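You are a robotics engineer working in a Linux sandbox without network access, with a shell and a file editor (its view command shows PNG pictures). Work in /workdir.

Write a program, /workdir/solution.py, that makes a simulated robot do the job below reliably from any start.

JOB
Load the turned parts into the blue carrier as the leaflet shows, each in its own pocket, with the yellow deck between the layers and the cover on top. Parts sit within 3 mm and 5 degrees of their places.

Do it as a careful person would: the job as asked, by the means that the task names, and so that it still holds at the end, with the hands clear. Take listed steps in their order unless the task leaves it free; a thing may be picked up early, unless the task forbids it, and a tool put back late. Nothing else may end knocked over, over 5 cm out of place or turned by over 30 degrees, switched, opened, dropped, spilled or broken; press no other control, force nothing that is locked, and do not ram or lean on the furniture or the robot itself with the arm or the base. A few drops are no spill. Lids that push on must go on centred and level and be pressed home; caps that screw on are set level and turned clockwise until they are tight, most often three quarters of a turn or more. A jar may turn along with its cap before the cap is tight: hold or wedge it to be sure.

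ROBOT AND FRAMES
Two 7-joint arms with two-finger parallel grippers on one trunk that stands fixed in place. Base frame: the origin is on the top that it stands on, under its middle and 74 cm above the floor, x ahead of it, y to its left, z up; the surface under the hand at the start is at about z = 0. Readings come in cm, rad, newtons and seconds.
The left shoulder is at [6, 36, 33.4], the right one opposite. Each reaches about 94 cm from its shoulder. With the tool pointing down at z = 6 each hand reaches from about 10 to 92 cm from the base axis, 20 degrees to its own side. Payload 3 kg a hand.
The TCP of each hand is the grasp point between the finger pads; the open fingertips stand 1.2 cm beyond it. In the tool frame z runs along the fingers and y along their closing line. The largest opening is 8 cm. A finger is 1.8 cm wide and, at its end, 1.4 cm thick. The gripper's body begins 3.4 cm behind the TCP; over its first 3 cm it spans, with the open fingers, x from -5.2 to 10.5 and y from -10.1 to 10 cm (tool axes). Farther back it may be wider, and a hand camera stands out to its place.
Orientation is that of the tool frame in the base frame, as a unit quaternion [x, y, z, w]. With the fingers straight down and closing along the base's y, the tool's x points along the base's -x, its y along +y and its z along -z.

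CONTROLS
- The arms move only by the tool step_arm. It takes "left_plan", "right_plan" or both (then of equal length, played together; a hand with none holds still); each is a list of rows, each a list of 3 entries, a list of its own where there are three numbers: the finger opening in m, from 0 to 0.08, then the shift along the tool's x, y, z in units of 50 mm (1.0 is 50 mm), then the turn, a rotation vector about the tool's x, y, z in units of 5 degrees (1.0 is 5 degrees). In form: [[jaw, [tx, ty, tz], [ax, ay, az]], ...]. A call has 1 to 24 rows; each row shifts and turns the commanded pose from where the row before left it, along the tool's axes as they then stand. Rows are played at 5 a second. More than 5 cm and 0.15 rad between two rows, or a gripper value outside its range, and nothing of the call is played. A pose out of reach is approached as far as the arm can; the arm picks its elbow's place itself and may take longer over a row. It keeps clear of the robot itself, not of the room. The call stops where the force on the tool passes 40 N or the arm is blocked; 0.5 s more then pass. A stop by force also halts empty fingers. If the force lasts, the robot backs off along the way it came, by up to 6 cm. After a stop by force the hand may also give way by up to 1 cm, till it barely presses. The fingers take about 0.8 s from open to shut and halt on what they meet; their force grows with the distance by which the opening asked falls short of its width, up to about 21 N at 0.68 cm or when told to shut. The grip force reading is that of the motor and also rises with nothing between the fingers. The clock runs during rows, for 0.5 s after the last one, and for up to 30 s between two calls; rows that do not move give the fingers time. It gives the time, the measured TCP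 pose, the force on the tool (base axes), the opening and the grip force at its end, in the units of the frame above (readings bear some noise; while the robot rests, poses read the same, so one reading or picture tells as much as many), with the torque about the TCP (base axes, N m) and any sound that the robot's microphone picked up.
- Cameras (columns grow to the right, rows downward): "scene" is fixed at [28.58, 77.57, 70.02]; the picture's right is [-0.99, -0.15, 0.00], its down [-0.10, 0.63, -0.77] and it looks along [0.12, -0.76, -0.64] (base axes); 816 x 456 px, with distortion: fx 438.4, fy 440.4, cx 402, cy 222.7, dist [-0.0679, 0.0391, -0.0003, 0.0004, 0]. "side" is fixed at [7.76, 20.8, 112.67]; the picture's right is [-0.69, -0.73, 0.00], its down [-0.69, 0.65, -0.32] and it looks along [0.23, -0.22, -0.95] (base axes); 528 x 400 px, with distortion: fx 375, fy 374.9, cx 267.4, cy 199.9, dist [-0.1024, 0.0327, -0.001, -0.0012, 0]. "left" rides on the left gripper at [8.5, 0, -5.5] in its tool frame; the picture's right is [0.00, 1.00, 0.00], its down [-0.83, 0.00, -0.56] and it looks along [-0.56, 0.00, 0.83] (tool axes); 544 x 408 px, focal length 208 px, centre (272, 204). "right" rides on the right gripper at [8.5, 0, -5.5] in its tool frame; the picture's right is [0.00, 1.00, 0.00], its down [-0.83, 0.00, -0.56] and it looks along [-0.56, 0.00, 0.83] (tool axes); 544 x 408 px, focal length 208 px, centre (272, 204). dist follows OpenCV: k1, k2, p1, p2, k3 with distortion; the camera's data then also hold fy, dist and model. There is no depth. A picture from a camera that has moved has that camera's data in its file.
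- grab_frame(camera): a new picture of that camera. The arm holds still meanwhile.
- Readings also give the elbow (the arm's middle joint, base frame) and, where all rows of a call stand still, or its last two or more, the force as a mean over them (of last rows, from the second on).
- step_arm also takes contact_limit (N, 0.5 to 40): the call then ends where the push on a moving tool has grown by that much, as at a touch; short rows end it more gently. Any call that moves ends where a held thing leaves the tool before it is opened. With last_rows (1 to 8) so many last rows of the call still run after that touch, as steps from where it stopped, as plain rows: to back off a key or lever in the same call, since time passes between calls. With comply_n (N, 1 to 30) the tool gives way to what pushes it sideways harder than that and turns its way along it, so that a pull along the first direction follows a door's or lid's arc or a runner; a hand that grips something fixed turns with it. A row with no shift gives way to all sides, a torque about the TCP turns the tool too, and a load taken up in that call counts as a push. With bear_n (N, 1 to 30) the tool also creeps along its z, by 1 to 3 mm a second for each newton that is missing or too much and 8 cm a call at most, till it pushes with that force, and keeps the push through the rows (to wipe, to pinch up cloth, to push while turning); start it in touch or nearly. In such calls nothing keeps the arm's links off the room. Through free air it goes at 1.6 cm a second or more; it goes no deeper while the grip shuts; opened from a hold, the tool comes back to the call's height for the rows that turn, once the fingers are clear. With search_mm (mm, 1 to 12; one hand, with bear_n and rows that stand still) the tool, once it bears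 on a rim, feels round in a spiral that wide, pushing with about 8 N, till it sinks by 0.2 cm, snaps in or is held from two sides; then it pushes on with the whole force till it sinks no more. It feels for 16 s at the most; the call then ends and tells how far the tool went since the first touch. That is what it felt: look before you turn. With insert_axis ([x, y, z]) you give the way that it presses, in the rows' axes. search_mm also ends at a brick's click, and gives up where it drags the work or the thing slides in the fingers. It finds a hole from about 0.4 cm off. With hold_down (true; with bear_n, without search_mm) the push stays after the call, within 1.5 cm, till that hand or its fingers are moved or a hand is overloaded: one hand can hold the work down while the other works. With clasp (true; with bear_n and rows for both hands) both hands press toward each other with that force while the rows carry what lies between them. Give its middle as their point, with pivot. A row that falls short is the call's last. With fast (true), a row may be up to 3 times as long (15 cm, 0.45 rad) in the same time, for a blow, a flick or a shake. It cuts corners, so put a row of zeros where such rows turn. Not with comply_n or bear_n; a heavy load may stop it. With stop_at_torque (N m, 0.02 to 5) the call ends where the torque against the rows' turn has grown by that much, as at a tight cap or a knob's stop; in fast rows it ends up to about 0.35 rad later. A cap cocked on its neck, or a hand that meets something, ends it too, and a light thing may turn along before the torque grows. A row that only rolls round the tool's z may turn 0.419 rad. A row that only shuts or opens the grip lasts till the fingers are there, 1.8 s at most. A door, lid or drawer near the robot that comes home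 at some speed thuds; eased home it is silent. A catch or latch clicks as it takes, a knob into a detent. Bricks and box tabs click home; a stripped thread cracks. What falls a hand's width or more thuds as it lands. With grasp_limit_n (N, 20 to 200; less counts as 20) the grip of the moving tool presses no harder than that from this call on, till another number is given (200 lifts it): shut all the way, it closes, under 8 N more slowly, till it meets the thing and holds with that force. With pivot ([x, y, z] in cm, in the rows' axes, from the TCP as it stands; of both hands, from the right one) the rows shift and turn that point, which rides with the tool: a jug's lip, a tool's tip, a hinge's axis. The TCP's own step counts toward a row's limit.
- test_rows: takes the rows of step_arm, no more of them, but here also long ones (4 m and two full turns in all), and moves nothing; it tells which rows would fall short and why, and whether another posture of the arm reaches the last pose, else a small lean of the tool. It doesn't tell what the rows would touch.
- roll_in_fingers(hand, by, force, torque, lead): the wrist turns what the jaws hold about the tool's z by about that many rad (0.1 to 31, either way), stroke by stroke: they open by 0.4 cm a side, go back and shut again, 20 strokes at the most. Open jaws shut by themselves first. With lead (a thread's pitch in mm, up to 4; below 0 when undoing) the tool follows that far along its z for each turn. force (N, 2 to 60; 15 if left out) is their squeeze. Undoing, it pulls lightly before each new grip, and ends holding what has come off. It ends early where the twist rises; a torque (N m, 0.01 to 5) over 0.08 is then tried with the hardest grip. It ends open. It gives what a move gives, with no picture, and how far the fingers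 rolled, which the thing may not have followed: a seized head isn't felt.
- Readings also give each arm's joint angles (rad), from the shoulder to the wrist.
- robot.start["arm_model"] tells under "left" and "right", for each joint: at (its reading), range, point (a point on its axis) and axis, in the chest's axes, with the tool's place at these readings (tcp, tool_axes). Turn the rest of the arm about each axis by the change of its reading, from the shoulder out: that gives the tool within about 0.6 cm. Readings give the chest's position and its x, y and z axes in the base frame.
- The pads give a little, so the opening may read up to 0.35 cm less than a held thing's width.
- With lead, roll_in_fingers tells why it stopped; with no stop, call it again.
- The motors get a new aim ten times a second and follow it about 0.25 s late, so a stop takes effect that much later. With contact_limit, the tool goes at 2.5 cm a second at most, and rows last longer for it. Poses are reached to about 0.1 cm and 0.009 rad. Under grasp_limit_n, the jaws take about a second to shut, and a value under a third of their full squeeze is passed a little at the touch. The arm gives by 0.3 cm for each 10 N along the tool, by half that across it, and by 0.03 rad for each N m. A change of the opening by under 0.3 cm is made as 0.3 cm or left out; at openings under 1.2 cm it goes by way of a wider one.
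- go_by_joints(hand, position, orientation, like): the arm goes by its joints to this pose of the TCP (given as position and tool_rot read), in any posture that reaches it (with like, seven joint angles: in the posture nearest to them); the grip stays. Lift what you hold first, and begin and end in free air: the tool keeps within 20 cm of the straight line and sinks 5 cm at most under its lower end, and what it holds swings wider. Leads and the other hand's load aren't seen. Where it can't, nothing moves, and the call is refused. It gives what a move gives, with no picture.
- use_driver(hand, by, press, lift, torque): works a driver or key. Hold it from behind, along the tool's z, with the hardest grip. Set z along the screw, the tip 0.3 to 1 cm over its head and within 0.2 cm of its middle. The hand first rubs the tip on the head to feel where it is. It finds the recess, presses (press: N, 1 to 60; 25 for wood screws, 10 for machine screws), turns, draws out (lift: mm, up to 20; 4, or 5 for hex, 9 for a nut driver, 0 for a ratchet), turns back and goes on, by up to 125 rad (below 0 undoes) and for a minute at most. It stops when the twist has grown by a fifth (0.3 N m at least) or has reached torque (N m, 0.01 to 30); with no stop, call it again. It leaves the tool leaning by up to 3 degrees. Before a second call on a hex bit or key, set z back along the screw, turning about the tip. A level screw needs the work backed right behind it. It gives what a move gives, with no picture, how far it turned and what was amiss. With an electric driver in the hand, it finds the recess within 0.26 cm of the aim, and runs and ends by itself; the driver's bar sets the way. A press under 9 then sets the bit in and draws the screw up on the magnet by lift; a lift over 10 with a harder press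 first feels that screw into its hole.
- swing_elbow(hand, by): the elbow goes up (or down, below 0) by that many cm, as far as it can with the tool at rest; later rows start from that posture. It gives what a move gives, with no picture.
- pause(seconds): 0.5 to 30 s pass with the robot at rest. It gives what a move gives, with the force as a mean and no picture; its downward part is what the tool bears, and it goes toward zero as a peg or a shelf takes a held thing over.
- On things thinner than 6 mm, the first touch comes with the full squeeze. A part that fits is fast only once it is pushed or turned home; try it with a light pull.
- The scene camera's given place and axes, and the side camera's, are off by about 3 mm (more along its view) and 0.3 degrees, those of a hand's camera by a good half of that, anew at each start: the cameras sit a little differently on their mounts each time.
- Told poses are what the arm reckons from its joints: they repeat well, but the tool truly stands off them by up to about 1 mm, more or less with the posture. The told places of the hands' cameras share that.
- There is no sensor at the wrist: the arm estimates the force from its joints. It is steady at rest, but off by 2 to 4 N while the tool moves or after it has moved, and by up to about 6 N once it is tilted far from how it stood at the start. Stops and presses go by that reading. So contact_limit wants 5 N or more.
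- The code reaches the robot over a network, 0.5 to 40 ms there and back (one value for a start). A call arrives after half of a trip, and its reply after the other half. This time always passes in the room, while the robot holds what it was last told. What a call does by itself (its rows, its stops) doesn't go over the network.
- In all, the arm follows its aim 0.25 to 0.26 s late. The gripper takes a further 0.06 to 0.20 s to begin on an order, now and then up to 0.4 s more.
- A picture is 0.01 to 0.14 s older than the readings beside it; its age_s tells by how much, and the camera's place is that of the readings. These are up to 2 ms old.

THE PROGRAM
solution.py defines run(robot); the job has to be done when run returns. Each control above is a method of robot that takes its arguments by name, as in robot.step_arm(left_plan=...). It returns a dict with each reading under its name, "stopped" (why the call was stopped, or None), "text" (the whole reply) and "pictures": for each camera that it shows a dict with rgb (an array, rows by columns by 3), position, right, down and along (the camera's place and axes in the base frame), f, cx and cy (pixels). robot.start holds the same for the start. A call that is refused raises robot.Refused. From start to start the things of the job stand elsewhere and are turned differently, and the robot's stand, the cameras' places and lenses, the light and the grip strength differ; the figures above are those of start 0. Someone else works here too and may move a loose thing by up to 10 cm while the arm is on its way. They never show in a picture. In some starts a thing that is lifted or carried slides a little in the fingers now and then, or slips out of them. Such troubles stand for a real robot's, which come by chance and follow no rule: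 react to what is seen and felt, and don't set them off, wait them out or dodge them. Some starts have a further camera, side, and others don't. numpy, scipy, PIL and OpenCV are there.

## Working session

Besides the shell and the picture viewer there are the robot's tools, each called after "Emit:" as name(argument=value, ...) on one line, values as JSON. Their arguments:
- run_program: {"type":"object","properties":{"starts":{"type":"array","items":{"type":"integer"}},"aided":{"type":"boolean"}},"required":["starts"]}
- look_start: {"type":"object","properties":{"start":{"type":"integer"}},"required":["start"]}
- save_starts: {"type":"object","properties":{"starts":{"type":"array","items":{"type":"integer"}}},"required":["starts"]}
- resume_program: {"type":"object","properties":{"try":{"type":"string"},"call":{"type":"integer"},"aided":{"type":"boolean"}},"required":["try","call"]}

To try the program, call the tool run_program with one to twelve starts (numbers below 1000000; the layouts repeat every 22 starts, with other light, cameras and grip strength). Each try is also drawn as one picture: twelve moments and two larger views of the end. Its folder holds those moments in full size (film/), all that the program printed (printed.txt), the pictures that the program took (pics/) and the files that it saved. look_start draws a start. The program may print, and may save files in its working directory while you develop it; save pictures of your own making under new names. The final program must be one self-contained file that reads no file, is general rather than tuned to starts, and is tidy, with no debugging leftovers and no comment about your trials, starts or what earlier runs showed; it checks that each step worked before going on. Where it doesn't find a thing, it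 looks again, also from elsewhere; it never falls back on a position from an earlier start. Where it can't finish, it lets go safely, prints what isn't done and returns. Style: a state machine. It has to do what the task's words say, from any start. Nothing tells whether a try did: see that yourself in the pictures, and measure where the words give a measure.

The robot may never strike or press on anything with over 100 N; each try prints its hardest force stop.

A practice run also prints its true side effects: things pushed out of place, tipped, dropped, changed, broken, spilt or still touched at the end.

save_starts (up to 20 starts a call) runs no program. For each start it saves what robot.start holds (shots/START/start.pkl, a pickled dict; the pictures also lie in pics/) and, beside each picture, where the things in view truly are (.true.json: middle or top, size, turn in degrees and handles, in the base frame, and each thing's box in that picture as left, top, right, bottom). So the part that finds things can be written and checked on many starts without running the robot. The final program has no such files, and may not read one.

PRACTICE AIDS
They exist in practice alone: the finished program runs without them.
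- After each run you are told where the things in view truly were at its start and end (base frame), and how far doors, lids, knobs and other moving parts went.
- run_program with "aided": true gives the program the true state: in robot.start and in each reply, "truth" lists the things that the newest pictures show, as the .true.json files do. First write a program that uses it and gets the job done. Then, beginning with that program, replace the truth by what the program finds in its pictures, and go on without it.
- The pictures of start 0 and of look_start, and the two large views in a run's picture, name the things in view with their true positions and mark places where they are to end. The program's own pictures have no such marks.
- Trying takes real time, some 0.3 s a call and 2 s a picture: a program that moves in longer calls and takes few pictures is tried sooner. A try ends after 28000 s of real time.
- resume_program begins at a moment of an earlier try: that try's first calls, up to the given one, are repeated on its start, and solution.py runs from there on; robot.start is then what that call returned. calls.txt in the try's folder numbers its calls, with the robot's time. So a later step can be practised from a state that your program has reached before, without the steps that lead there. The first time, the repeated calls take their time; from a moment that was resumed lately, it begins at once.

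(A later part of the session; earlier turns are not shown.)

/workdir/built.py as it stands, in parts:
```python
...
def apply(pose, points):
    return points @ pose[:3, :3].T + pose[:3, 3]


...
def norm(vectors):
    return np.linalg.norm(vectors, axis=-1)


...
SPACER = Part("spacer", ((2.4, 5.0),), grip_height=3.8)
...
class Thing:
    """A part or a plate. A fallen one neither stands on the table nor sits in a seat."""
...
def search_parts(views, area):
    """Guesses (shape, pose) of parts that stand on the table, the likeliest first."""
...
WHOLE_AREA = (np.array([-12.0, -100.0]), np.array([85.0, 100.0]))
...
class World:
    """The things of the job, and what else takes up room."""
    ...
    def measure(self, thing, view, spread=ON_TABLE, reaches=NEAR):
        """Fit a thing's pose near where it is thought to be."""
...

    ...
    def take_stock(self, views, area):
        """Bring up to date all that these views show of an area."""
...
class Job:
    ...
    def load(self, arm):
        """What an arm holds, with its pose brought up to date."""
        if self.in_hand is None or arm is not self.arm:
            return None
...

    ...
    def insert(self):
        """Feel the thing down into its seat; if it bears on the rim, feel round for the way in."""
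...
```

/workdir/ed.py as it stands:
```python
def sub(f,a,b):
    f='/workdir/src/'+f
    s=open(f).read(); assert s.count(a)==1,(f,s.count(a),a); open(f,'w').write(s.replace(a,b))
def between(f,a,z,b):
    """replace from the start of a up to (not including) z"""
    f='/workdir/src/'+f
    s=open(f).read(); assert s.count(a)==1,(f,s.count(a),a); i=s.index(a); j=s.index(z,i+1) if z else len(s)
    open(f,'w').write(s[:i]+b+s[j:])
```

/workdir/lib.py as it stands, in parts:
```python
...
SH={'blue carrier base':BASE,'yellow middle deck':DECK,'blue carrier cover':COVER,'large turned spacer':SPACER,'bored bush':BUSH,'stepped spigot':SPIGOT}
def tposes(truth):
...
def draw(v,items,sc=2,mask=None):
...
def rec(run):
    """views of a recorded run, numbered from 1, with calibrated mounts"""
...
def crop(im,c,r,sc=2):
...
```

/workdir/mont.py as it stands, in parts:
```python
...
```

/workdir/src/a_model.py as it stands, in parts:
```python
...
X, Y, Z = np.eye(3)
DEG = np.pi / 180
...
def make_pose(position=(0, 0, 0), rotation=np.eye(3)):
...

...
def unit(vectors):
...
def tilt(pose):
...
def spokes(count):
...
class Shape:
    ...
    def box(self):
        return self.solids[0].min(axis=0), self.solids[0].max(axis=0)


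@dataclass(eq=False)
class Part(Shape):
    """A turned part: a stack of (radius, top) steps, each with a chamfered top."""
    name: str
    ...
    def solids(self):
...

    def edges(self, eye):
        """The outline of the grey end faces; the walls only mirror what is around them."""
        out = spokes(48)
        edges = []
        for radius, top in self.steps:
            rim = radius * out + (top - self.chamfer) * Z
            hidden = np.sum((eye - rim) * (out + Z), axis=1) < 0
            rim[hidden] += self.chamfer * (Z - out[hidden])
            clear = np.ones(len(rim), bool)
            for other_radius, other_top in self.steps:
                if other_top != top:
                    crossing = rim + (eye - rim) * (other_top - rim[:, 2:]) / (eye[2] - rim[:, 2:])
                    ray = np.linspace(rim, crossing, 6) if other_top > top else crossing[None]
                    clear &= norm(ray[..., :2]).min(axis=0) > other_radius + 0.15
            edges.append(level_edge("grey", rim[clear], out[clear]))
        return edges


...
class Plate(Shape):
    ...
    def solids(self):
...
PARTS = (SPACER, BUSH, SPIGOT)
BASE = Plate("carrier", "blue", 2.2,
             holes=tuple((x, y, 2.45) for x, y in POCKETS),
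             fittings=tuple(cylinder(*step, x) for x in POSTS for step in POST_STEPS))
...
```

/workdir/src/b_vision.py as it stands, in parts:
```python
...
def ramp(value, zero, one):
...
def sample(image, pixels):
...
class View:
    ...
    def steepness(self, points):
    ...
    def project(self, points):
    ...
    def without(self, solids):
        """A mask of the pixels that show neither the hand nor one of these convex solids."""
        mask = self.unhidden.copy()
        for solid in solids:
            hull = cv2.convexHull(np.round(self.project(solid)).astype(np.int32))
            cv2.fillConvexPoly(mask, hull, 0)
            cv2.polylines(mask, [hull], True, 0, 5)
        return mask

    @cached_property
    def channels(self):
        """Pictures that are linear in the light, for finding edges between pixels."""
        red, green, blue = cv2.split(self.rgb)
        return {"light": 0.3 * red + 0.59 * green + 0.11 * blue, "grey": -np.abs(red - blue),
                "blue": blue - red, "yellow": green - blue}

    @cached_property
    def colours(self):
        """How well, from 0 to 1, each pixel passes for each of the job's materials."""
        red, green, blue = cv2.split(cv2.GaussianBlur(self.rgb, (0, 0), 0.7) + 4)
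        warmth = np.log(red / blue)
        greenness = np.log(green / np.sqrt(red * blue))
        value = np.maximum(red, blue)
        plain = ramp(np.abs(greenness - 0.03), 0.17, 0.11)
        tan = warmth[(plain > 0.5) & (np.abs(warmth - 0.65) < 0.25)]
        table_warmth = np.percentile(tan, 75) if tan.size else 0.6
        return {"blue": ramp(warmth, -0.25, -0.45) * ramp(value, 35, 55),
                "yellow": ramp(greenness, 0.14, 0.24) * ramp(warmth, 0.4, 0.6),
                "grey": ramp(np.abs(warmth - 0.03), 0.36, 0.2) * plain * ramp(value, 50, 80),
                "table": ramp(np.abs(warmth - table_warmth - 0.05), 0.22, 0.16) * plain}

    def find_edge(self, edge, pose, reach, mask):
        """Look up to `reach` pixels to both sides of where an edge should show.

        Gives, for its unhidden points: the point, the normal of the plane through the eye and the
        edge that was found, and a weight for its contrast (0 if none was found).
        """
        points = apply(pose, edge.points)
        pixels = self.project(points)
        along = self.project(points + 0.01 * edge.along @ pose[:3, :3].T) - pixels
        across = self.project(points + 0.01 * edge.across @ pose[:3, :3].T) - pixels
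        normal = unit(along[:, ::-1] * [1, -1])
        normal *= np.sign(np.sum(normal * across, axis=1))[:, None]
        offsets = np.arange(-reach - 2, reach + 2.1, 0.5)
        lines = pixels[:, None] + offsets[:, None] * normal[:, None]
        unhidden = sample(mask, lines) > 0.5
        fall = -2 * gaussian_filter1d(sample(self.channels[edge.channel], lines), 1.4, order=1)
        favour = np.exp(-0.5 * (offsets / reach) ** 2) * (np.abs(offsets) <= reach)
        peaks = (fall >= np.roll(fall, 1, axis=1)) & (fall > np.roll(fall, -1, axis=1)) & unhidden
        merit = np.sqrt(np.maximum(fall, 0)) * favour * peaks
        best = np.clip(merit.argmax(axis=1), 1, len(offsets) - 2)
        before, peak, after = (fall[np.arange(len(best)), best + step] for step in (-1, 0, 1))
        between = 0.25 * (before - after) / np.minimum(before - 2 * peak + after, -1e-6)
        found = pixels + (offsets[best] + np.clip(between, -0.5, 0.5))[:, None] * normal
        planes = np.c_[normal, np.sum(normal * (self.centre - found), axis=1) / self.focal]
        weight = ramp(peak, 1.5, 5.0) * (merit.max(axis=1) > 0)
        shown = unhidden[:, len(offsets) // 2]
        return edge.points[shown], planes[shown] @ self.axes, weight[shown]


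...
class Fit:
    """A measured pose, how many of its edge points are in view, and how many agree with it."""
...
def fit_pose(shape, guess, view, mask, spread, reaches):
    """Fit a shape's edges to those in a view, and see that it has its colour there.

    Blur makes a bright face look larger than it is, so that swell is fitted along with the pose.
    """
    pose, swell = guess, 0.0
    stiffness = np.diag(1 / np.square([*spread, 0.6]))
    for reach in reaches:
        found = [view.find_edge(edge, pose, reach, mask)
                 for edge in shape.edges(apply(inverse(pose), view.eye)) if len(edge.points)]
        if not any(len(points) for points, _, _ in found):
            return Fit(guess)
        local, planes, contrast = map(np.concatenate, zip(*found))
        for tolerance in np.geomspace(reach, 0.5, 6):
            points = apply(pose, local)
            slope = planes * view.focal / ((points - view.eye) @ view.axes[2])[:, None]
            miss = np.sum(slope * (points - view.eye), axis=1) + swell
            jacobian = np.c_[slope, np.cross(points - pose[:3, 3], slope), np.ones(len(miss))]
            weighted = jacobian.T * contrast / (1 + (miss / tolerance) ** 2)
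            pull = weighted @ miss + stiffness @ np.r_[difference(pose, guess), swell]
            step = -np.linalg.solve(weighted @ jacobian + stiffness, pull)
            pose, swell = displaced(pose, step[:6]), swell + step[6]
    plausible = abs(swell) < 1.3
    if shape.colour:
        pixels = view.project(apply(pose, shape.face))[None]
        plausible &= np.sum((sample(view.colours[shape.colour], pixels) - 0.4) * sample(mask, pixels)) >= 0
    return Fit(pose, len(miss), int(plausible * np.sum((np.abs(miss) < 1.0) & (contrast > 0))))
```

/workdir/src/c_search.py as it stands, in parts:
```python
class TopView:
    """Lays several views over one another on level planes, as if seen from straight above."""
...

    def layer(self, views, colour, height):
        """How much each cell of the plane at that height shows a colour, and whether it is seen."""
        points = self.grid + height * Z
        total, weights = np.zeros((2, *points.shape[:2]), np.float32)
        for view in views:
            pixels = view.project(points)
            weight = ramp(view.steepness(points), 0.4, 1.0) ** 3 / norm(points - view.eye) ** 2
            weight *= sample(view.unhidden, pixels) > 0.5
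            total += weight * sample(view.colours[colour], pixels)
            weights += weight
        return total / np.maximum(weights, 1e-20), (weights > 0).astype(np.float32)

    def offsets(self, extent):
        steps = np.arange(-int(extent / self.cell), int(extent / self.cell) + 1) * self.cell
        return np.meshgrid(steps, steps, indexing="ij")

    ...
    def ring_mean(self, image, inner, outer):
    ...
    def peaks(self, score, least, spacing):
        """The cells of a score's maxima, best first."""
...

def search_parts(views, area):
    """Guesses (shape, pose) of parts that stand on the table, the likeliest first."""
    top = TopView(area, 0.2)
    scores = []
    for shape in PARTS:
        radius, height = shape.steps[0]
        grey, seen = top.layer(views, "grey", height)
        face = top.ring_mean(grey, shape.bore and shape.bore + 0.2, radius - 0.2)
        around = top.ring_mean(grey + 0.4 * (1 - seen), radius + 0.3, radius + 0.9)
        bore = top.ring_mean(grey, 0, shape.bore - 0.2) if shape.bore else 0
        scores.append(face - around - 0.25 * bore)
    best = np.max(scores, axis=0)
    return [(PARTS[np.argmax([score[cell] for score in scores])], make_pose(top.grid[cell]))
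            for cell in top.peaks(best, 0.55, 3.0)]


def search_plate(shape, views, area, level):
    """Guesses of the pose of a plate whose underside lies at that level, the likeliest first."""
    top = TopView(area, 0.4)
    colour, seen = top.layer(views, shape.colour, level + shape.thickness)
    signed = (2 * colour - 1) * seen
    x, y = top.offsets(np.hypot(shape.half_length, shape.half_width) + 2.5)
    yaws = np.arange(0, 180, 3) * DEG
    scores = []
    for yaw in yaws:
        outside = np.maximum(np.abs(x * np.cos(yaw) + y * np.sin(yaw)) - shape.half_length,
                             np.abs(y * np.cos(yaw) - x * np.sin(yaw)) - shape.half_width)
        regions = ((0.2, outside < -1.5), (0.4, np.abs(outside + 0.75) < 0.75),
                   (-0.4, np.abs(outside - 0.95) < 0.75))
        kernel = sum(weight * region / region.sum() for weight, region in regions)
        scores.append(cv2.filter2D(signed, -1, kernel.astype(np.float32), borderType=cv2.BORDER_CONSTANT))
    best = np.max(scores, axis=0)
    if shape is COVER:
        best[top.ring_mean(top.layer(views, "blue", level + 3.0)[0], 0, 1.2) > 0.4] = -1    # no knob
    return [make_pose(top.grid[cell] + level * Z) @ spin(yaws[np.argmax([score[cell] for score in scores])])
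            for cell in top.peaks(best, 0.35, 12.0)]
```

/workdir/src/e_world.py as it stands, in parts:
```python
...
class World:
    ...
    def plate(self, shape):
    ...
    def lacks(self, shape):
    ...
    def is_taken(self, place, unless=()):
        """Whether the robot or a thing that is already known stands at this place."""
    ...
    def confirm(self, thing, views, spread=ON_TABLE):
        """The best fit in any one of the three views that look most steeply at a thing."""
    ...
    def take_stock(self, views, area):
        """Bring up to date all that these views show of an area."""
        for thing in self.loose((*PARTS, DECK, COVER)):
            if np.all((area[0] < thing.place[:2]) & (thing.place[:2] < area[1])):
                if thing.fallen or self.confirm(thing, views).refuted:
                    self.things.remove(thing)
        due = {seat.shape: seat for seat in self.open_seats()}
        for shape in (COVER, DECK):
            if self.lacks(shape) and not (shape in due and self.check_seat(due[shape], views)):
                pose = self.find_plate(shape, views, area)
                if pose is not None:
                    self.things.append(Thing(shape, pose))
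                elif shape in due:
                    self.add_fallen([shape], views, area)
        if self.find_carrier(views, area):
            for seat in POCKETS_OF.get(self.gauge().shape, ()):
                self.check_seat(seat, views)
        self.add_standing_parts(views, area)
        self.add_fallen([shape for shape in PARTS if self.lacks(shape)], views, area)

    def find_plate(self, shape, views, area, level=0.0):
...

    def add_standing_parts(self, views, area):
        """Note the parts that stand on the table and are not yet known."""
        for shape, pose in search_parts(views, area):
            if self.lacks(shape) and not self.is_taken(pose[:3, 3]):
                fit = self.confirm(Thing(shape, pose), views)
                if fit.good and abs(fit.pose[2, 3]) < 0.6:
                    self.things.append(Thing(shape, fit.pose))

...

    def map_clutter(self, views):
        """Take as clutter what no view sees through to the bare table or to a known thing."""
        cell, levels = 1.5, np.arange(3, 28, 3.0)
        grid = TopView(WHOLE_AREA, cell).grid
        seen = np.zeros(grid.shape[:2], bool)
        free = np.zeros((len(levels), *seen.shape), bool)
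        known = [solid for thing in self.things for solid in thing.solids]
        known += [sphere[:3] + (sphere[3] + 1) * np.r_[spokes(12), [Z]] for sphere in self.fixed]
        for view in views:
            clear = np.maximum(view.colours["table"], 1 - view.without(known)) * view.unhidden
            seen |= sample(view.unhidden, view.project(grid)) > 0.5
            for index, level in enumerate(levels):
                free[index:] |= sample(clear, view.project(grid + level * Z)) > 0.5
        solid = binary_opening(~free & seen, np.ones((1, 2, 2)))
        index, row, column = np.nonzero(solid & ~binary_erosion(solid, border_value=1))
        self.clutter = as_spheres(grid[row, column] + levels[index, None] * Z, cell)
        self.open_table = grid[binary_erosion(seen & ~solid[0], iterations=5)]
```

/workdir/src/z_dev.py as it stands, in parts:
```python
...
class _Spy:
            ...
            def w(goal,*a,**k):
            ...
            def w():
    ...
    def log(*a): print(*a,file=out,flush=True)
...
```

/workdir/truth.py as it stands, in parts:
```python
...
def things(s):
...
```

View /workdir/tmp/a.png

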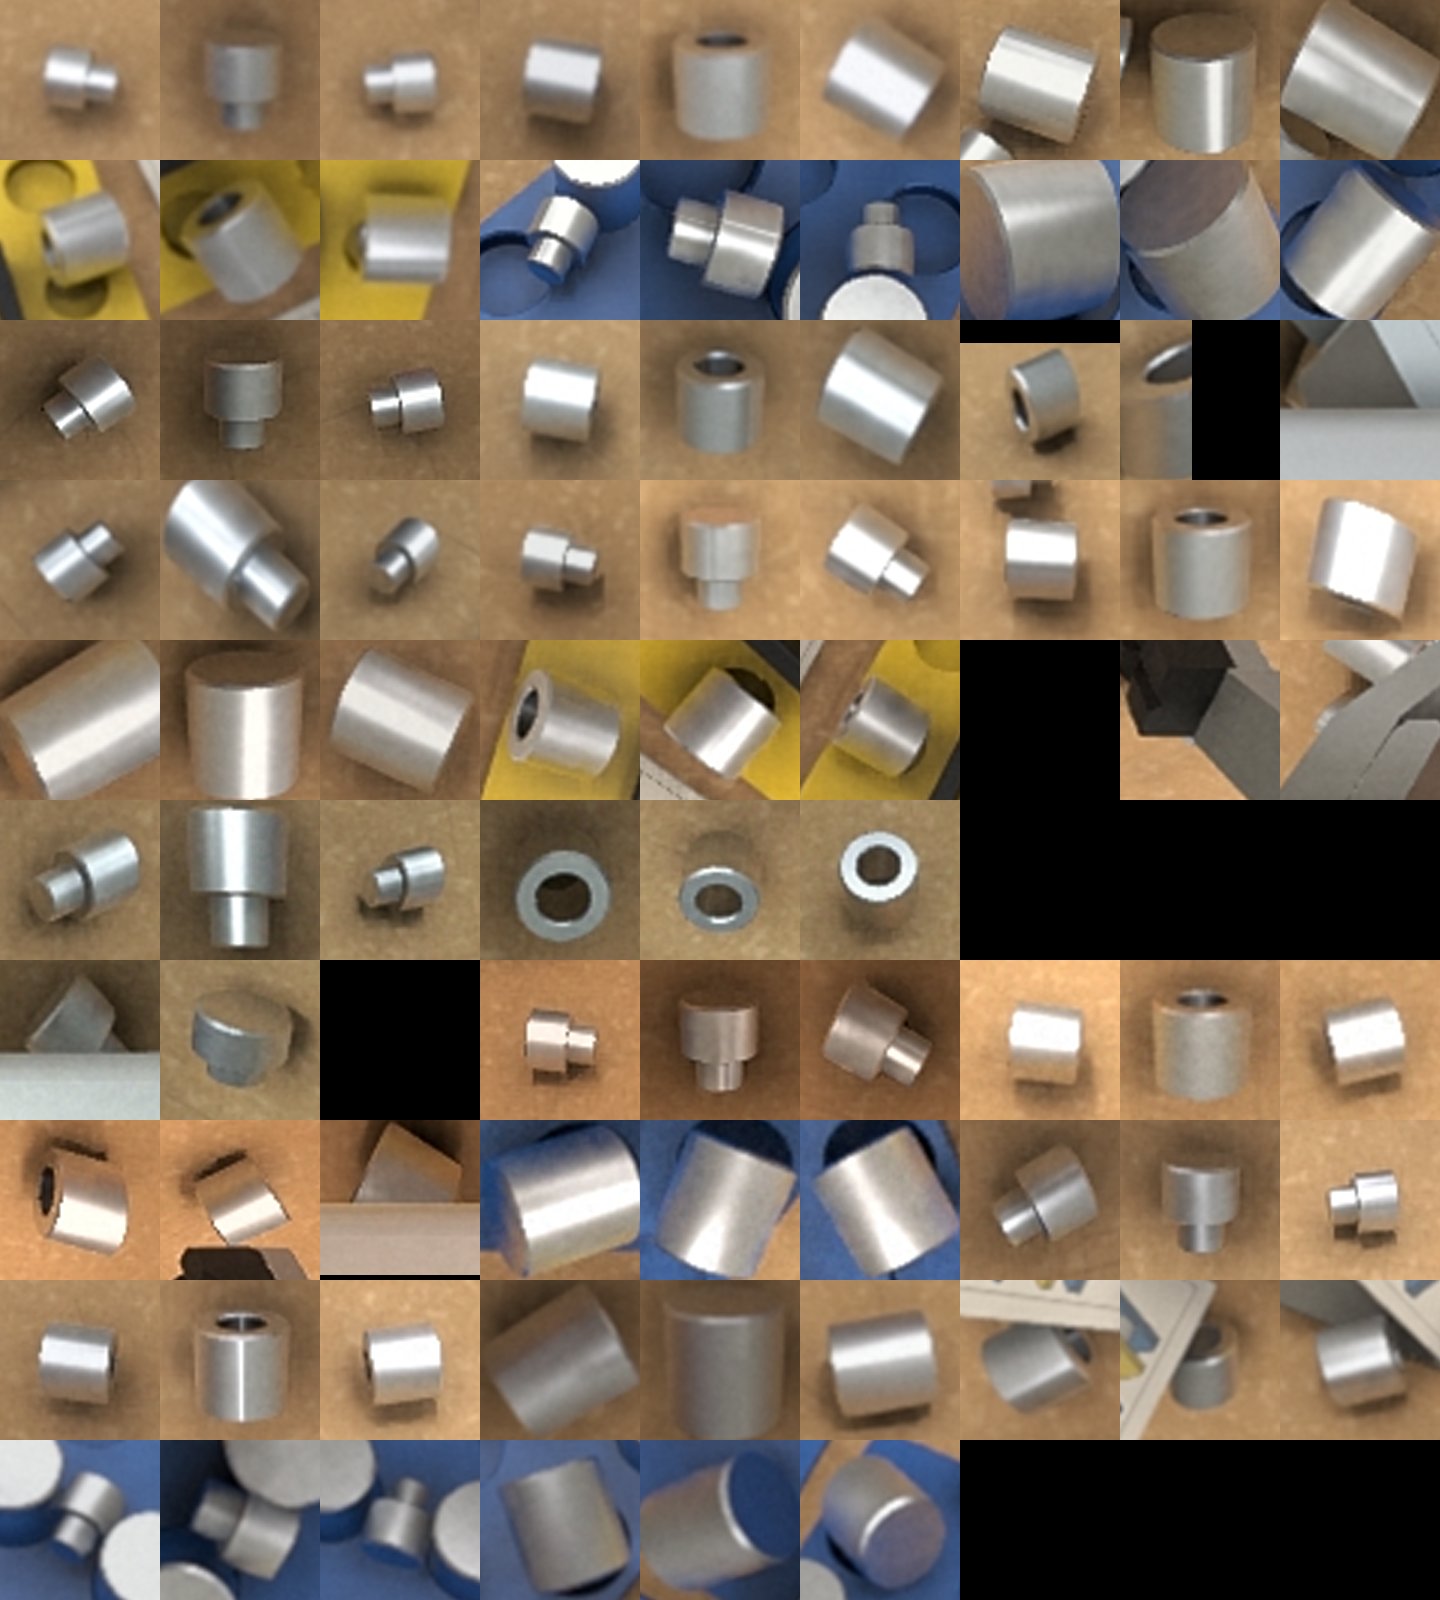

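```bash
cd /workdir && cat > t_miss.py <<'E'
from lib import *
ims=[]
for r in sys.argv[1:]:
    V,arms,calls=rec(r); W=World(arms); vs=V[1:9]; W.take_stock(vs,WHOLE_AREA)
    T=tposes({(t['name'],round(t['centre'][0]),round(t['centre'][1])):t for v in V[1:12] for t in v.truth if t['centre'][2]<3}.values())
    G=search_parts(vs,WHOLE_AREA); print(r,len(W.things),'guesses',len(G))
    for s,p in T:
        if not any(t.shape is s and norm(t.place-p[:3,3])<1 for t in W.things):
            print('  missed',s.name,p[:3,3],[(a.name,b[:3,3]) for a,b in G if norm(b[:3,3]-p[:3,3])<3])
            for v in sorted(vs,key=lambda v:-v.steepness(p[:3,3]))[:4]:
                f=W.measure(Thing(s,p),v); print('     steep %.2f'%v.steepness(p[:3,3]),f.shown,f.count,end='')
                ims.append(crop(draw(v,[],3),np.clip(v.project(p[:3,3]+3*Z),-50,500),80,3))
            print()
if ims:
    while len(ims)%8: ims.append(ims[0]*0)
    ims=[i if i.shape==(160,160,3) else np.zeros((160,160,3),np.uint8) for i in ims]
    cv2.imwrite('/workdir/tmp/a.png',np.vstack([np.hstack(ims[i:i+8]) for i in range(0,len(ims),8)]))
E
python t_miss.py 014_start108 014_start114 014_start116 013_start100
cat > tmp/v6.py <<'E'
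import sys; sys.path.insert(0,'/workdir')
from lib import *
for r in sorted(glob.glob('/workdir/runs/01[34]*')):
    V,arms,calls=rec(r.split('/')[-1]); tw=[]; fw=[]; hb=[]
    for v in V[1:60:2]:
        red,green,blue=cv2.split(cv2.GaussianBlur(v.rgb,(0,0),.7)+4); w=np.log(red/blue); g=np.log(green/np.sqrt(red*blue))
        tan=w[(abs(g-.03)<.14)&(abs(w-.65)<.25)]; tw.append(np.percentile(tan,75)); hb.append(np.median(w[-30:-5,200:340]))
        for s,p in tposes(v.truth):
            if s is SPACER:
                u=v.project(apply(p,s.face))[None]
                if sample(v.unhidden,u).min()>.5: fw.append(np.median(sample(w,u)))
    print(r[-8:],'table',np.percentile(tw,[0,50,100]).round(2),'face',np.percentile(fw,[5,50,90]).round(2),'hand',np.percentile(hb,[5,50,95]).round(2))
E
python tmp/v6.py
```

```text
014_start108 14 guesses 16
  missed spacer [ 10.7 -46.8   0. ] [('spacer', array([ 10.8, -47. ,   0. ]))]
     steep 0.89 48 30     steep 0.74 0 0     steep 0.69 0 0     steep 0.66 0 0
014_start114 14 guesses 15
  missed bush [13.3 -2.3  0. ] [('spacer', array([13.8, -2.2,  0. ]))]
     steep 0.97 48 48     steep 0.95 48 48     steep 0.77 0 0     steep 0.75 0 0
014_start116 14 guesses 16
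  missed bush [15.8  5.3  0. ] [('spacer', array([16.2,  5. ,  0. ]))]
     steep 0.98 48 48     steep 0.95 48 48     steep 0.80 0 0     steep 0.76 48 48
013_start100 14 guesses 17
  missed bush [12.4  3.7  0. ] [('spacer', array([12.8,  3.6,  0. ]))]
     steep 0.97 48 48     steep 0.95 48 48     steep 0.77 0 0     steep 0.74 11 11
3_start0 table [0.55 0.57 0.65] face [-0.03  0.02  0.06] hand [0.03 0.13 0.24]
3_start1 table [0.52 0.53 0.59] face [-0.06 -0.03  1.17] hand [-0.01  0.07  0.15]
start100 table [0.51 0.53 0.6 ] face [-0.08 -0.02  0.03] hand [0.01 0.12 0.22]
start103 table [0.64 0.68 0.8 ] face [0.   0.13 0.19] hand [0.14 0.28 0.5 ]
start105 table [0.56 0.59 0.64] face [-0.01  0.02  0.06] hand [0.04 0.16 0.29]
3_start4 table [0.58 0.62 0.68] face [-0.01  0.04  0.11] hand [0.05 0.13 0.29]
start108 table [0.68 0.71 0.74] face [0.03 0.11 0.18] hand [0.15 0.24 0.36]
start109 table [0.5  0.57 0.63] face [-0.08 -0.02  0.03] hand [-0.03  0.11  0.35]
start110 table [0.53 0.55 0.62] face [-0.05  0.02  1.3 ] hand [0.07 0.22 0.31]
start111 table [0.5  0.51 0.58] face [-0.08 -0.03  0.01] hand [-0.02  0.1   0.31]
start112 table [0.57 0.58 0.63] face [-0.02  0.03  1.22] hand [0.08 0.19 0.33]
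start113 table [0.52 0.53 0.56] face [-0.07 -0.04  1.04] hand [0.03 0.16 0.3 ]
start114 table [0.57 0.59 0.63] face [-0.03  0.01  0.06] hand [0.03 0.13 0.25]
start115 table [0.6  0.62 0.71] face [0.01 0.09 1.12] hand [0.13 0.27 0.41]
start116 table [0.53 0.6  0.66] face [-0.04  0.03  0.07] hand [0.03 0.14 0.34]
start117 table [0.54 0.56 0.66] face [-0.03  0.02  1.03] hand [0.08 0.19 0.36]
start118 table [0.58 0.63 0.68] face [-0.    0.05  0.14] hand [0.12 0.23 0.43]
start119 table [0.6  0.62 0.64] face [-0.03  0.05  0.1 ] hand [0.07 0.21 0.41]
```

View /workdir/tmp/a.png

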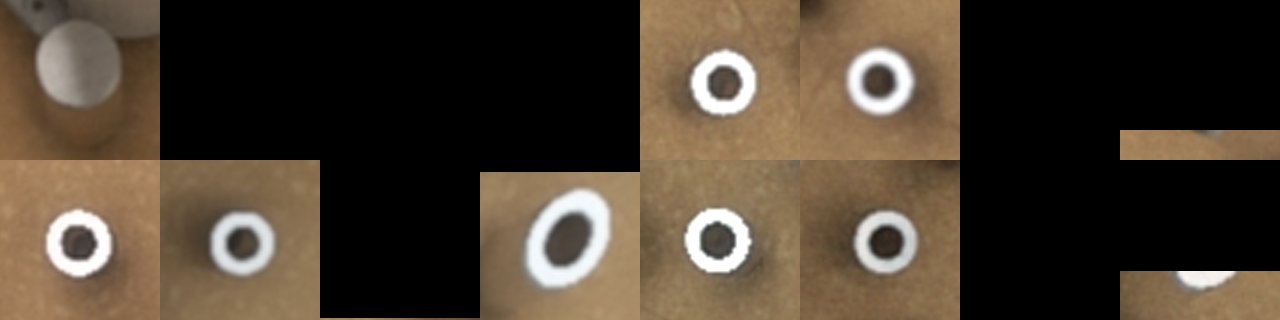

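```bash
cd /workdir && python - <<'E'
from ed import *
sub('a_model.py','''        return self.solids[0].min(axis=0), self.solids[0].max(axis=0)
''','''        return self.solids[0].min(axis=0), self.solids[0].max(axis=0)

    @property
    def middle(self):
        return self.box[1] * Z / 2
''')
sub('a_model.py','''    def edges(self, eye):
        """The outline of the grey end faces''','''    @cached_property
    def skin(self):
        """Patches of the surface: their middles, their normals and their areas."""
        profile = [(self.bore, 0.0)]
        for radius, top in self.steps:
            profile += [(radius, profile[-1][1]), (radius, top)]
        profile.append((self.bore, self.height))
        patches = []
        for start, end in zip(profile, profile[1:]):
            outward, upward = np.subtract(end, start) / 5
            for (radius, z), out in product(np.linspace(start, end, 11)[1::2], spokes(20)):
                patches.append((radius * out + z * Z, unit(upward * out - outward * Z),
                                np.hypot(outward, upward) * radius * np.pi / 10))
        return [np.array(column) for column in zip(*patches)]

    def edges(self, eye):
        """The outline of the grey end faces''')
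sub('a_model.py','''    @cached_property
    def outline(self):''','''    @cached_property
    def skin(self):
        """Patches of the top: their middles, their normals and their areas."""
        xs, ys = np.linspace(-1, 1, 57)[1::2] * self.half_length, np.linspace(-1, 1, 31)[1::2] * self.half_width
        points = np.array(list(product(xs, ys, [self.thickness])))
        return points, Z[None], 4 * self.half_length * self.half_width / len(points)

    @cached_property
    def outline(self):''')
between('b_vision.py','''        return {"blue": ramp(warmth''','''    def find_edge''','''        neutral = ramp(np.abs(warmth - table_warmth + 0.55), 0.36, 0.2) * plain
        return {"blue": ramp(warmth, -0.25, -0.45) * ramp(value, 35, 55),
                "yellow": ramp(greenness, 0.14, 0.24) * ramp(warmth, 0.4, 0.6),
                "grey": neutral * (0.6 * ramp(value, 25, 35) + 0.4 * ramp(value, 50, 80)),
                "table": ramp(np.abs(warmth - table_warmth - 0.05), 0.22, 0.16) * plain}

''')
between('b_vision.py','''    plausible = abs(swell) < 1.3''',None,'''    tolerance = np.hypot(0.95, 0.05 * np.median(norm(slope)))
    plausible = abs(swell) < 1.3 * tolerance
    if shape.colour:
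        pixels = view.project(apply(pose, shape.face))[None]
        plausible &= np.sum((sample(view.colours[shape.colour], pixels) - 0.4) * sample(mask, pixels)) >= 0
    return Fit(pose, len(miss), int(plausible * np.sum((np.abs(miss) < tolerance) & (contrast > 0))))


def fit_blob(shape, middle, views, masks):
    """The pose, turned anyhow, at which a shape covers most of its colour, and how purely it does.

    The best of many random poses are varied less and less. Steel shows grey where it mirrors the
    ceiling, so only those of its patches count.
    """
    points, normals, areas = shape.skin
    signals = [(2 * view.colours[shape.colour] - 1) * mask for view, mask in zip(views, masks)]
    random = np.random.default_rng(0)
    size = shape.box[1][1]
    places = random.normal(middle, size / 4, (600, 3))
    turns = Rotation.from_quat(random.normal(size=(600, 4)))
    for spread in np.geomspace(0.3, 0.02, 14):
        rotations = turns.as_matrix().transpose(0, 2, 1)
        patches, outward = (points - shape.middle) @ rotations + places[:, None], normals @ rotations
        covered = shown = 0.0
        for view, signal in zip(views, signals):
            rays = unit(patches - view.eye)
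            facing = np.maximum(-np.sum(rays * outward, axis=2), 0)
            weights = facing * areas / norm(places - view.eye)[:, None] ** 2
            if shape.colour == "grey":
                weights *= ramp(rays[..., 2] + 2 * facing * outward[..., 2], -0.6, -0.2)
            values = weights * sample(signal, view.project(patches))
            covered, shown = covered + values.sum(axis=1), shown + np.abs(values).sum(axis=1)
        best = np.argsort(-covered)[:20]
        noise = random.normal(0, spread, (200, 6)) * (np.arange(200) >= 20)[:, None]
        places = places[np.tile(best, 10)] + noise[:, :3] * size / 2
        turns = Rotation.from_rotvec(noise[:, 3:]) * turns[np.tile(best, 10)]
    pose = make_pose(places[0], turns[0].as_matrix()) @ make_pose(-shape.middle)
    return pose, covered[best[0]] / max(shown[best[0]], 1e-9)
''')
between('c_search.py','''    def layer(self''','''    def offsets''','''    def layer(self, views, colour, height, masks=None):
        """How much each cell of the plane at that height shows a colour, and whether it is seen."""
        points = self.grid + height * Z
        total, weights = np.zeros((2, *points.shape[:2]), np.float32)
        for view, mask in zip(views, masks or [view.unhidden for view in views]):
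            pixels = view.project(points)
            weight = ramp(view.steepness(points), 0.4, 1.0) ** 3 / norm(points - view.eye) ** 2
            weight *= sample(mask, pixels) > 0.5
            total += weight * sample(view.colours[colour], pixels)
            weights += weight
        return total / np.maximum(weights, 1e-20), (weights > 0).astype(np.float32)

''')
between('c_search.py','''def search_parts''','''def search_plate''','''def search_part(shape, views, area):
    """Guesses of the poses of parts of one shape that stand on the table, the likeliest first."""
    top = TopView(area, 0.2)
    radius, height = shape.steps[0]
    grey, seen = top.layer(views, "grey", height)
    face = top.ring_mean(grey, shape.bore and shape.bore + 0.2, radius - 0.2)
    around = top.ring_mean(grey + 0.4 * (1 - seen), radius + 0.3, radius + 0.9)
    return [make_pose(top.grid[cell]) for cell in top.peaks(face - around, 0.55, 3.0)]


def search_blob(shape, views, masks, area):
    """Guesses of the middle of a thing that lies anyhow: patches of its colour and about its size."""
    top = TopView(area, 0.5)
    inner, outer = 0.8 * shape.box[1][1], norm(shape.box[1]) + 0.5
    heights = np.arange(2.0, 14.0, 1.5)
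    scores = []
    for height in heights:
        colour = top.layer(views, shape.colour, height, masks)[0]
        scores.append(top.ring_mean(colour, 0, inner) - top.ring_mean(colour, outer, outer + 1) - height / 200)
    return [top.grid[cell] + heights[np.argmax([score[cell] for score in scores])] * Z
            for cell in top.peaks(np.max(scores, axis=0), 0.5, 1.5 * outer)]


''')
between('e_world.py','''    def add_standing_parts''','''    def map_clutter''','''    def add_standing(self, shape, views, area):
        """Note the parts of a shape that stand on the table and are not yet known."""
        for pose in search_part(shape, views, area):
            if self.lacks(shape) and not self.is_taken(pose[:3, 3]):
                fit = self.confirm(Thing(shape, pose), views)
                if fit.good and abs(fit.pose[2, 3]) < 0.6:
                    self.things.append(Thing(shape, fit.pose))

    def add_fallen(self, shape, views, area):
        """Look for a thing that lies or leans anyhow, where no known thing accounts for its colour."""
        known = [solid for thing in self.things for solid in thing.solids]
        alike = [solid for thing in self.things for index, solid in enumerate(thing.solids)
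                 if index or thing.shape.colour == shape.colour]
        masks = [view.without(alike) for view in views]
        found = []
        for middle in search_blob(shape, views, masks, area)[:4]:
            near = [index for index, view in enumerate(views) if view.steepness(middle) > 0.55]
            pose, purity = fit_blob(shape, middle, [views[i] for i in near], [masks[i] for i in near])
            thing = Thing(shape, pose, fallen=True)
            found.append((purity, thing))
            print('    cand',middle,apply(pose,shape.middle),'tilt %.0f purity %.2f'%(tilt(pose)/DEG,purity))  # DEV
        return found

''')
sub('e_world.py','''        self.add_standing_parts(views, area)
        self.add_fallen([shape for shape in PARTS if self.lacks(shape)], views, area)
''','''        for add, shape in product((self.add_standing, self.add_fallen), PARTS):
            if self.lacks(shape):
                add(shape, views, area)
''')
sub('e_world.py','self.add_fallen([shape], views, area)','self.add_fallen(shape, views, area)')
E
cat > t_fallen.py <<'E'
from lib import *
NAME={s.name:s for s in SH.values()}
def outline(v,th,sc):
    im=draw(v,[],sc)
    for s in (th.solids if th.shape in PARTS else [apply(th.pose,th.shape.outline[0])]):
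        cv2.polylines(im,[cv2.convexHull(((v.project(s)+.5)*sc).astype(np.int32))],True,(0,0,255),1)
    return im
def truthworld(arms,vs):
    W=World(arms); T={(t['name'],*np.round(np.array(t['centre'])/2)):t for v in vs for t in v.truth if t['name'] in SH}.values()
    fallen=[]
    for t in T:
        sh=SH[t['name']]; z=t['foot_top_z'][0]
        if t['tilt']%180<3 and (abs(z)<.2 or (abs(z-1.1)<.15 and sh is SPACER) or abs(z-6.3)<.15 or abs(z-6.7)<.15): W.things+=[Thing(*tposes([t])[0])]
        else: fallen.append(t)
    return W,fallen
if __name__=='__main__':
  ims=[]
  for s in sys.argv[2:]:
    V,arms,calls=rec(f'013_start{s}'); M=pickle.load(open(f'/workdir/runs/013_start{s}/marks.pkl','rb')); W0=World(arms); W0.take_stock(V[1:9],WHOLE_AREA)
    for name,p,last,n in M:
        if (name in('deck','cover'))!=(sys.argv[1]=='p'): continue
        vs=V[last-n+1:last+1]; W,F=truthworld(arms,vs)
        if not W.plate(BASE): W.things.append(W0.plate(BASE))
        print(s,name,[(t['name'][-6:],t['centre'],t['tilt']) for t in F if norm((p-t['centre'])[:2])<30])
        t0=time.time(); found=W.add_fallen(NAME[name],vs,(p[:2]-26,p[:2]+26)); print('    %.1fs'%(time.time()-t0))
        if found:
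            th=max(found,key=lambda f:f[0])[1]; sc,r=(3,80) if th.shape in PARTS else (1,200)
            ims+=[crop(outline(v,th,sc),np.clip(v.project(apply(th.pose,th.shape.middle)),0,400),r,sc) for v in vs]
  k=9 if sys.argv[1]!='p' else 3
  while len(ims)%k: ims.append(ims[0]*0)
  cv2.imwrite('/workdir/tmp/a.png',np.vstack([np.hstack(ims[i:i+k]) for i in range(0,len(ims),k)]))
E
python t_fallen.py x 0 103 105 | cut -c1-200
```

```text
0 spigot [('spigot', [32.9, 14.1, 1.6], 90)]
    cand [32.474 14.494  2.   ] [32.272 14.671  1.717] tilt 94 purity 0.93
    cand [56.974 16.494  5.   ] [56.912 14.562  6.128] tilt 104 purity 0.92
    cand [ 7.974 27.494  2.   ] [ 7.806 27.942  3.197] tilt 109 purity 1.00
    cand [57.474  7.494  8.   ] [57.813  7.997  7.625] tilt 113 purity 0.98
    2.1s
0 bush [('d bush', [44.3, 44.1, 2.0], 90)]
    cand [44.565 44.516  2.   ] [44.419 44.299  2.004] tilt 87 purity 0.95
    cand [19.565 36.516  8.   ] [20.247 37.569 10.538] tilt 22 purity 1.00
    cand [65.565 19.516  2.   ] [64.508 19.65   4.011] tilt 159 purity 1.00
    cand [67.565 51.516 12.5  ] [65.315 50.523 14.109] tilt 128 purity 1.00
    1.1s
0 spacer [('spigot', [32.9, 14.1, 1.6], 90), ('spacer', [28.8, 17.8, 2.4], 90)]
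    cand [29.005 17.563  3.5  ] [28.764 17.71   2.486] tilt 86 purity 0.97
    cand [44.005 40.563  6.5  ] [43.996 40.902  4.184] tilt 87 purity 0.29
    cand [52.505 -7.437  6.5  ] [50.685 -6.911  5.621] tilt 92 purity 1.00
    cand [52.505 14.063  8.   ] [52.783 12.59   7.318] tilt 52 purity 0.93
    1.2s
0 bush [('d bush', [53.9, 7.9, 3.3], 90), ('spigot', [32.9, 14.1, 1.6], 90), ('spacer', [28.8, 17.8, 2.4], 90)]
    cand [29.571 17.807  3.5  ] [29.728 17.392  4.191] tilt 119 purity 1.00
    cand [ 74.071 -13.693   2.   ] [ 71.966 -12.291   4.625] tilt 113 purity 1.00
    cand [ 60.571 -13.693   2.   ] [ 60.045 -12.108   2.01 ] tilt 126 purity 0.84
    cand [61.071 16.307  3.5  ] [60.435 15.51   3.336] tilt 57 purity 0.99
    1.2s
0 spigot [('d bush', [53.9, 7.9, 3.3], 90), ('spigot', [32.9, 14.1, 1.6], 90), ('spigot', [29.1, -14.6, 3.9], 90)]
    cand [ 29.028 -14.59    3.5  ] [ 28.661 -13.895   3.813] tilt 99 purity 0.97
    cand [34.528  4.41  12.5  ] [34.496  4.02  12.3  ] tilt 92 purity 0.84
    cand [ 58.028 -19.59    3.5  ] [ 56.912 -18.292   4.385] tilt 126 purity 0.93
    cand [56.028  9.41   2.   ] [54.776  8.426  3.371] tilt 53 purity 0.83
    1.7s
0 spacer [('d bush', [53.9, 7.9, 3.3], 90), ('spigot', [32.9, 14.1, 1.6], 90), ('spacer', [28.8, 17.8, 2.4], 90), ('spigot', [29.1, -14.6, 3.9], 90), ('spacer', [27.0, -3.8, 4.2], 113)]
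    cand [26.756 -2.368  3.5  ] [26.759 -3.371  3.564] tilt 90 purity 0.97
    cand [28.756 16.132  6.5  ] [28.551 16.697  3.3  ] tilt 87 purity 0.79
    cand [54.756  8.132  3.5  ] [56.655  6.542  5.252] tilt 110 purity 0.83
    cand [ 11.256 -30.368   2.   ] [ 10.192 -29.926   1.938] tilt 59 purity 0.86
    1.4s
103 spigot [('spigot', [15.0, 2.1, 1.6], 90)]
    cand [15.034  2.045  2.   ] [14.93   1.36   1.641] tilt 92 purity 0.98
    cand [ 6.034 26.545  2.   ] [ 6.743 26.965  3.844] tilt 110 purity 1.00
    cand [ 11.534 -22.955   6.5  ] [ 11.955 -22.778   8.54 ] tilt 104 purity 1.00
    cand [  5.034 -22.955   6.5  ] [  6.82  -22.594   7.403] tilt 75 purity 1.00
    2.2s
103 bush [('d bush', [47.2, 32.0, 2.0], 90)]
    cand [22.011 49.998  9.5  ] [22.267 50.778  8.911] tilt 90 purity 0.00
    cand [33.511 55.998 11.   ] [34.694 55.498 11.299] tilt 147 purity 0.97
    cand [47.011 31.998  3.5  ] [47.319 32.015  2.053] tilt 84 purity 0.85
    cand [64.511  7.498  2.   ] [62.828  7.632  3.711] tilt 158 purity 1.00
    1.1s
103 spacer []
    cand [ 60.109 -75.01    9.5  ] [ 58.    -74.711  10.361] tilt 108 purity 0.94
    cand [ 62.609 -33.01    2.   ] [ 64.91  -33.953   2.848] tilt 32 purity 0.84
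    cand [ 50.109 -75.01    9.5  ] [ 50.957 -74.321  11.081] tilt 68 purity 1.00
    cand [ 33.109 -74.51    8.   ] [ 35.086 -72.722   9.444] tilt 39 purity 1.00
    0.8s
103 bush [('d bush', [47.2, 32.0, 2.0], 90), ('d bush', [53.5, 6.3, 3.2], 0)]
    cand [ 77.31  -17.638   2.   ] [ 77.373 -17.704   2.32 ] tilt 53 purity 0.00
    cand [ 61.81  -17.638   2.   ] [ 61.534 -17.377   2.669] tilt 150 purity 0.84
    cand [47.31  30.862  3.5  ] [47.135 32.147  3.393] tilt 39 purity 0.84
    cand [77.81  -0.138 11.   ] [77.616  2.038 13.322] tilt 130 purity 1.00
    0.9s
103 spacer [('spigot', [15.0, 2.1, 1.6], 90), ('spacer', [35.5, -10.9, 4.2], 68), ('d bush', [53.5, 6.3, 3.2], 0)]
    cand [  9.421 -31.027   2.   ] [ 11.104 -30.772   3.583] tilt 105 purity 1.00
    cand [ 35.921 -10.527   3.5  ] [ 35.772 -10.872   3.925] tilt 106 purity 1.00
    cand [57.421  3.973  5.   ] [56.781  3.278  5.586] tilt 64 purity 1.00
    cand [ 16.921 -22.027  11.   ] [ 16.996 -22.106  11.383] tilt 53 purity 0.00
    0.9s
105 spigot [('spigot', [16.3, 0.9, 1.6], 90)]
    cand [16.422  1.065  2.   ] [16.218  1.719  1.768] tilt 98 purity 0.89
    cand [ 8.422 25.065  3.5  ] [ 8.893 24.793  4.971] tilt 106 purity 1.00
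    cand [ 40.922 -13.435  11.   ] [ 41.243 -13.159  11.484] tilt 95 purity 1.00
    cand [  6.422 -24.435   5.   ] [  6.666 -24.013   7.487] tilt 72 purity 1.00
    1.8s
105 bush [('d bush', [38.3, 22.7, 2.0], 90)]
    cand [60.987 -0.495  2.   ] [60.042 -0.263  3.336] tilt 127 purity 0.99
    cand [38.487 22.505  2.   ] [38.375 22.677  1.979] tilt 85 purity 0.93
    cand [16.487  1.005  2.   ] [16.507  0.559  2.402] tilt 77 purity 0.00
    cand [12.987 35.005  2.   ] [12.57  34.505  3.392] tilt 25 purity 1.00
    1.1s
105 spacer [('spacer', [44.4, -64.7, 2.4], 90)]
    cand [ 19.085 -40.515   6.5  ] [ 19.366 -42.92    9.214] tilt 104 purity 1.00
    cand [ 45.085 -65.015   3.5  ] [ 44.449 -64.441   2.267] tilt 92 purity 0.88
    cand [ 67.085 -88.515   5.   ] [ 65.375 -85.327   6.765] tilt 110 purity 1.00
    cand [ 60.585 -40.515   3.5  ] [ 59.874 -40.663   4.468] tilt 72 purity 0.99
    0.9s
105 bush [('d bush', [63.6, 4.0, 2.0], 90), ('d bush', [38.3, 22.7, 2.0], 90)]
    cand [38.096 22.526  3.5  ] [38.196 22.737  2.048] tilt 97 purity 0.92
    cand [ 76.596 -25.974   2.   ] [ 76.659 -26.04    2.32 ] tilt 53 purity 0.00
    cand [ 60.096 -25.474   2.   ] [ 59.816 -23.413   2.894] tilt 135 purity 0.91
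    cand [ 54.596 -19.474   9.5  ] [ 53.676 -18.539  10.364] tilt 120 purity 0.83
    1.0s
105 spigot [('spigot', [16.3, 0.9, 1.6], 90), ('spigot', [31.4, -19.5, 3.9], 90)]
    cand [15.596  2.555  2.   ] [15.651  2.873  0.625] tilt 140 purity 0.83
    cand [ 31.096 -19.445   6.5  ] [ 30.6   -19.762   5.476] tilt 121 purity 0.84
    cand [38.096  4.055 12.5  ] [38.654  2.754 11.671] tilt 131 purity 1.00
    cand [ 57.096 -35.945   3.5  ] [ 57.24  -35.012   3.519] tilt 110 purity 0.96
    1.8s
105 spacer [('spacer', [34.8, -27.0, 4.1], 110), ('spigot', [16.3, 0.9, 1.6], 90), ('spigot', [31.3, -17.9, 3.9], 90)]
    cand [ 35.995 -27.677   5.   ] [ 34.986 -27.047   3.948] tilt 82 purity 0.98
    cand [ 52.495 -24.177   8.   ] [ 54.535 -23.042   6.217] tilt 115 purity 0.56
    cand [ 53.995 -34.677   6.5  ] [ 54.659 -35.092   5.694] tilt 104 purity 0.76
    cand [  5.495 -43.677   8.   ] [  5.57  -43.756   8.383] tilt 53 purity 0.00
    1.1s
```

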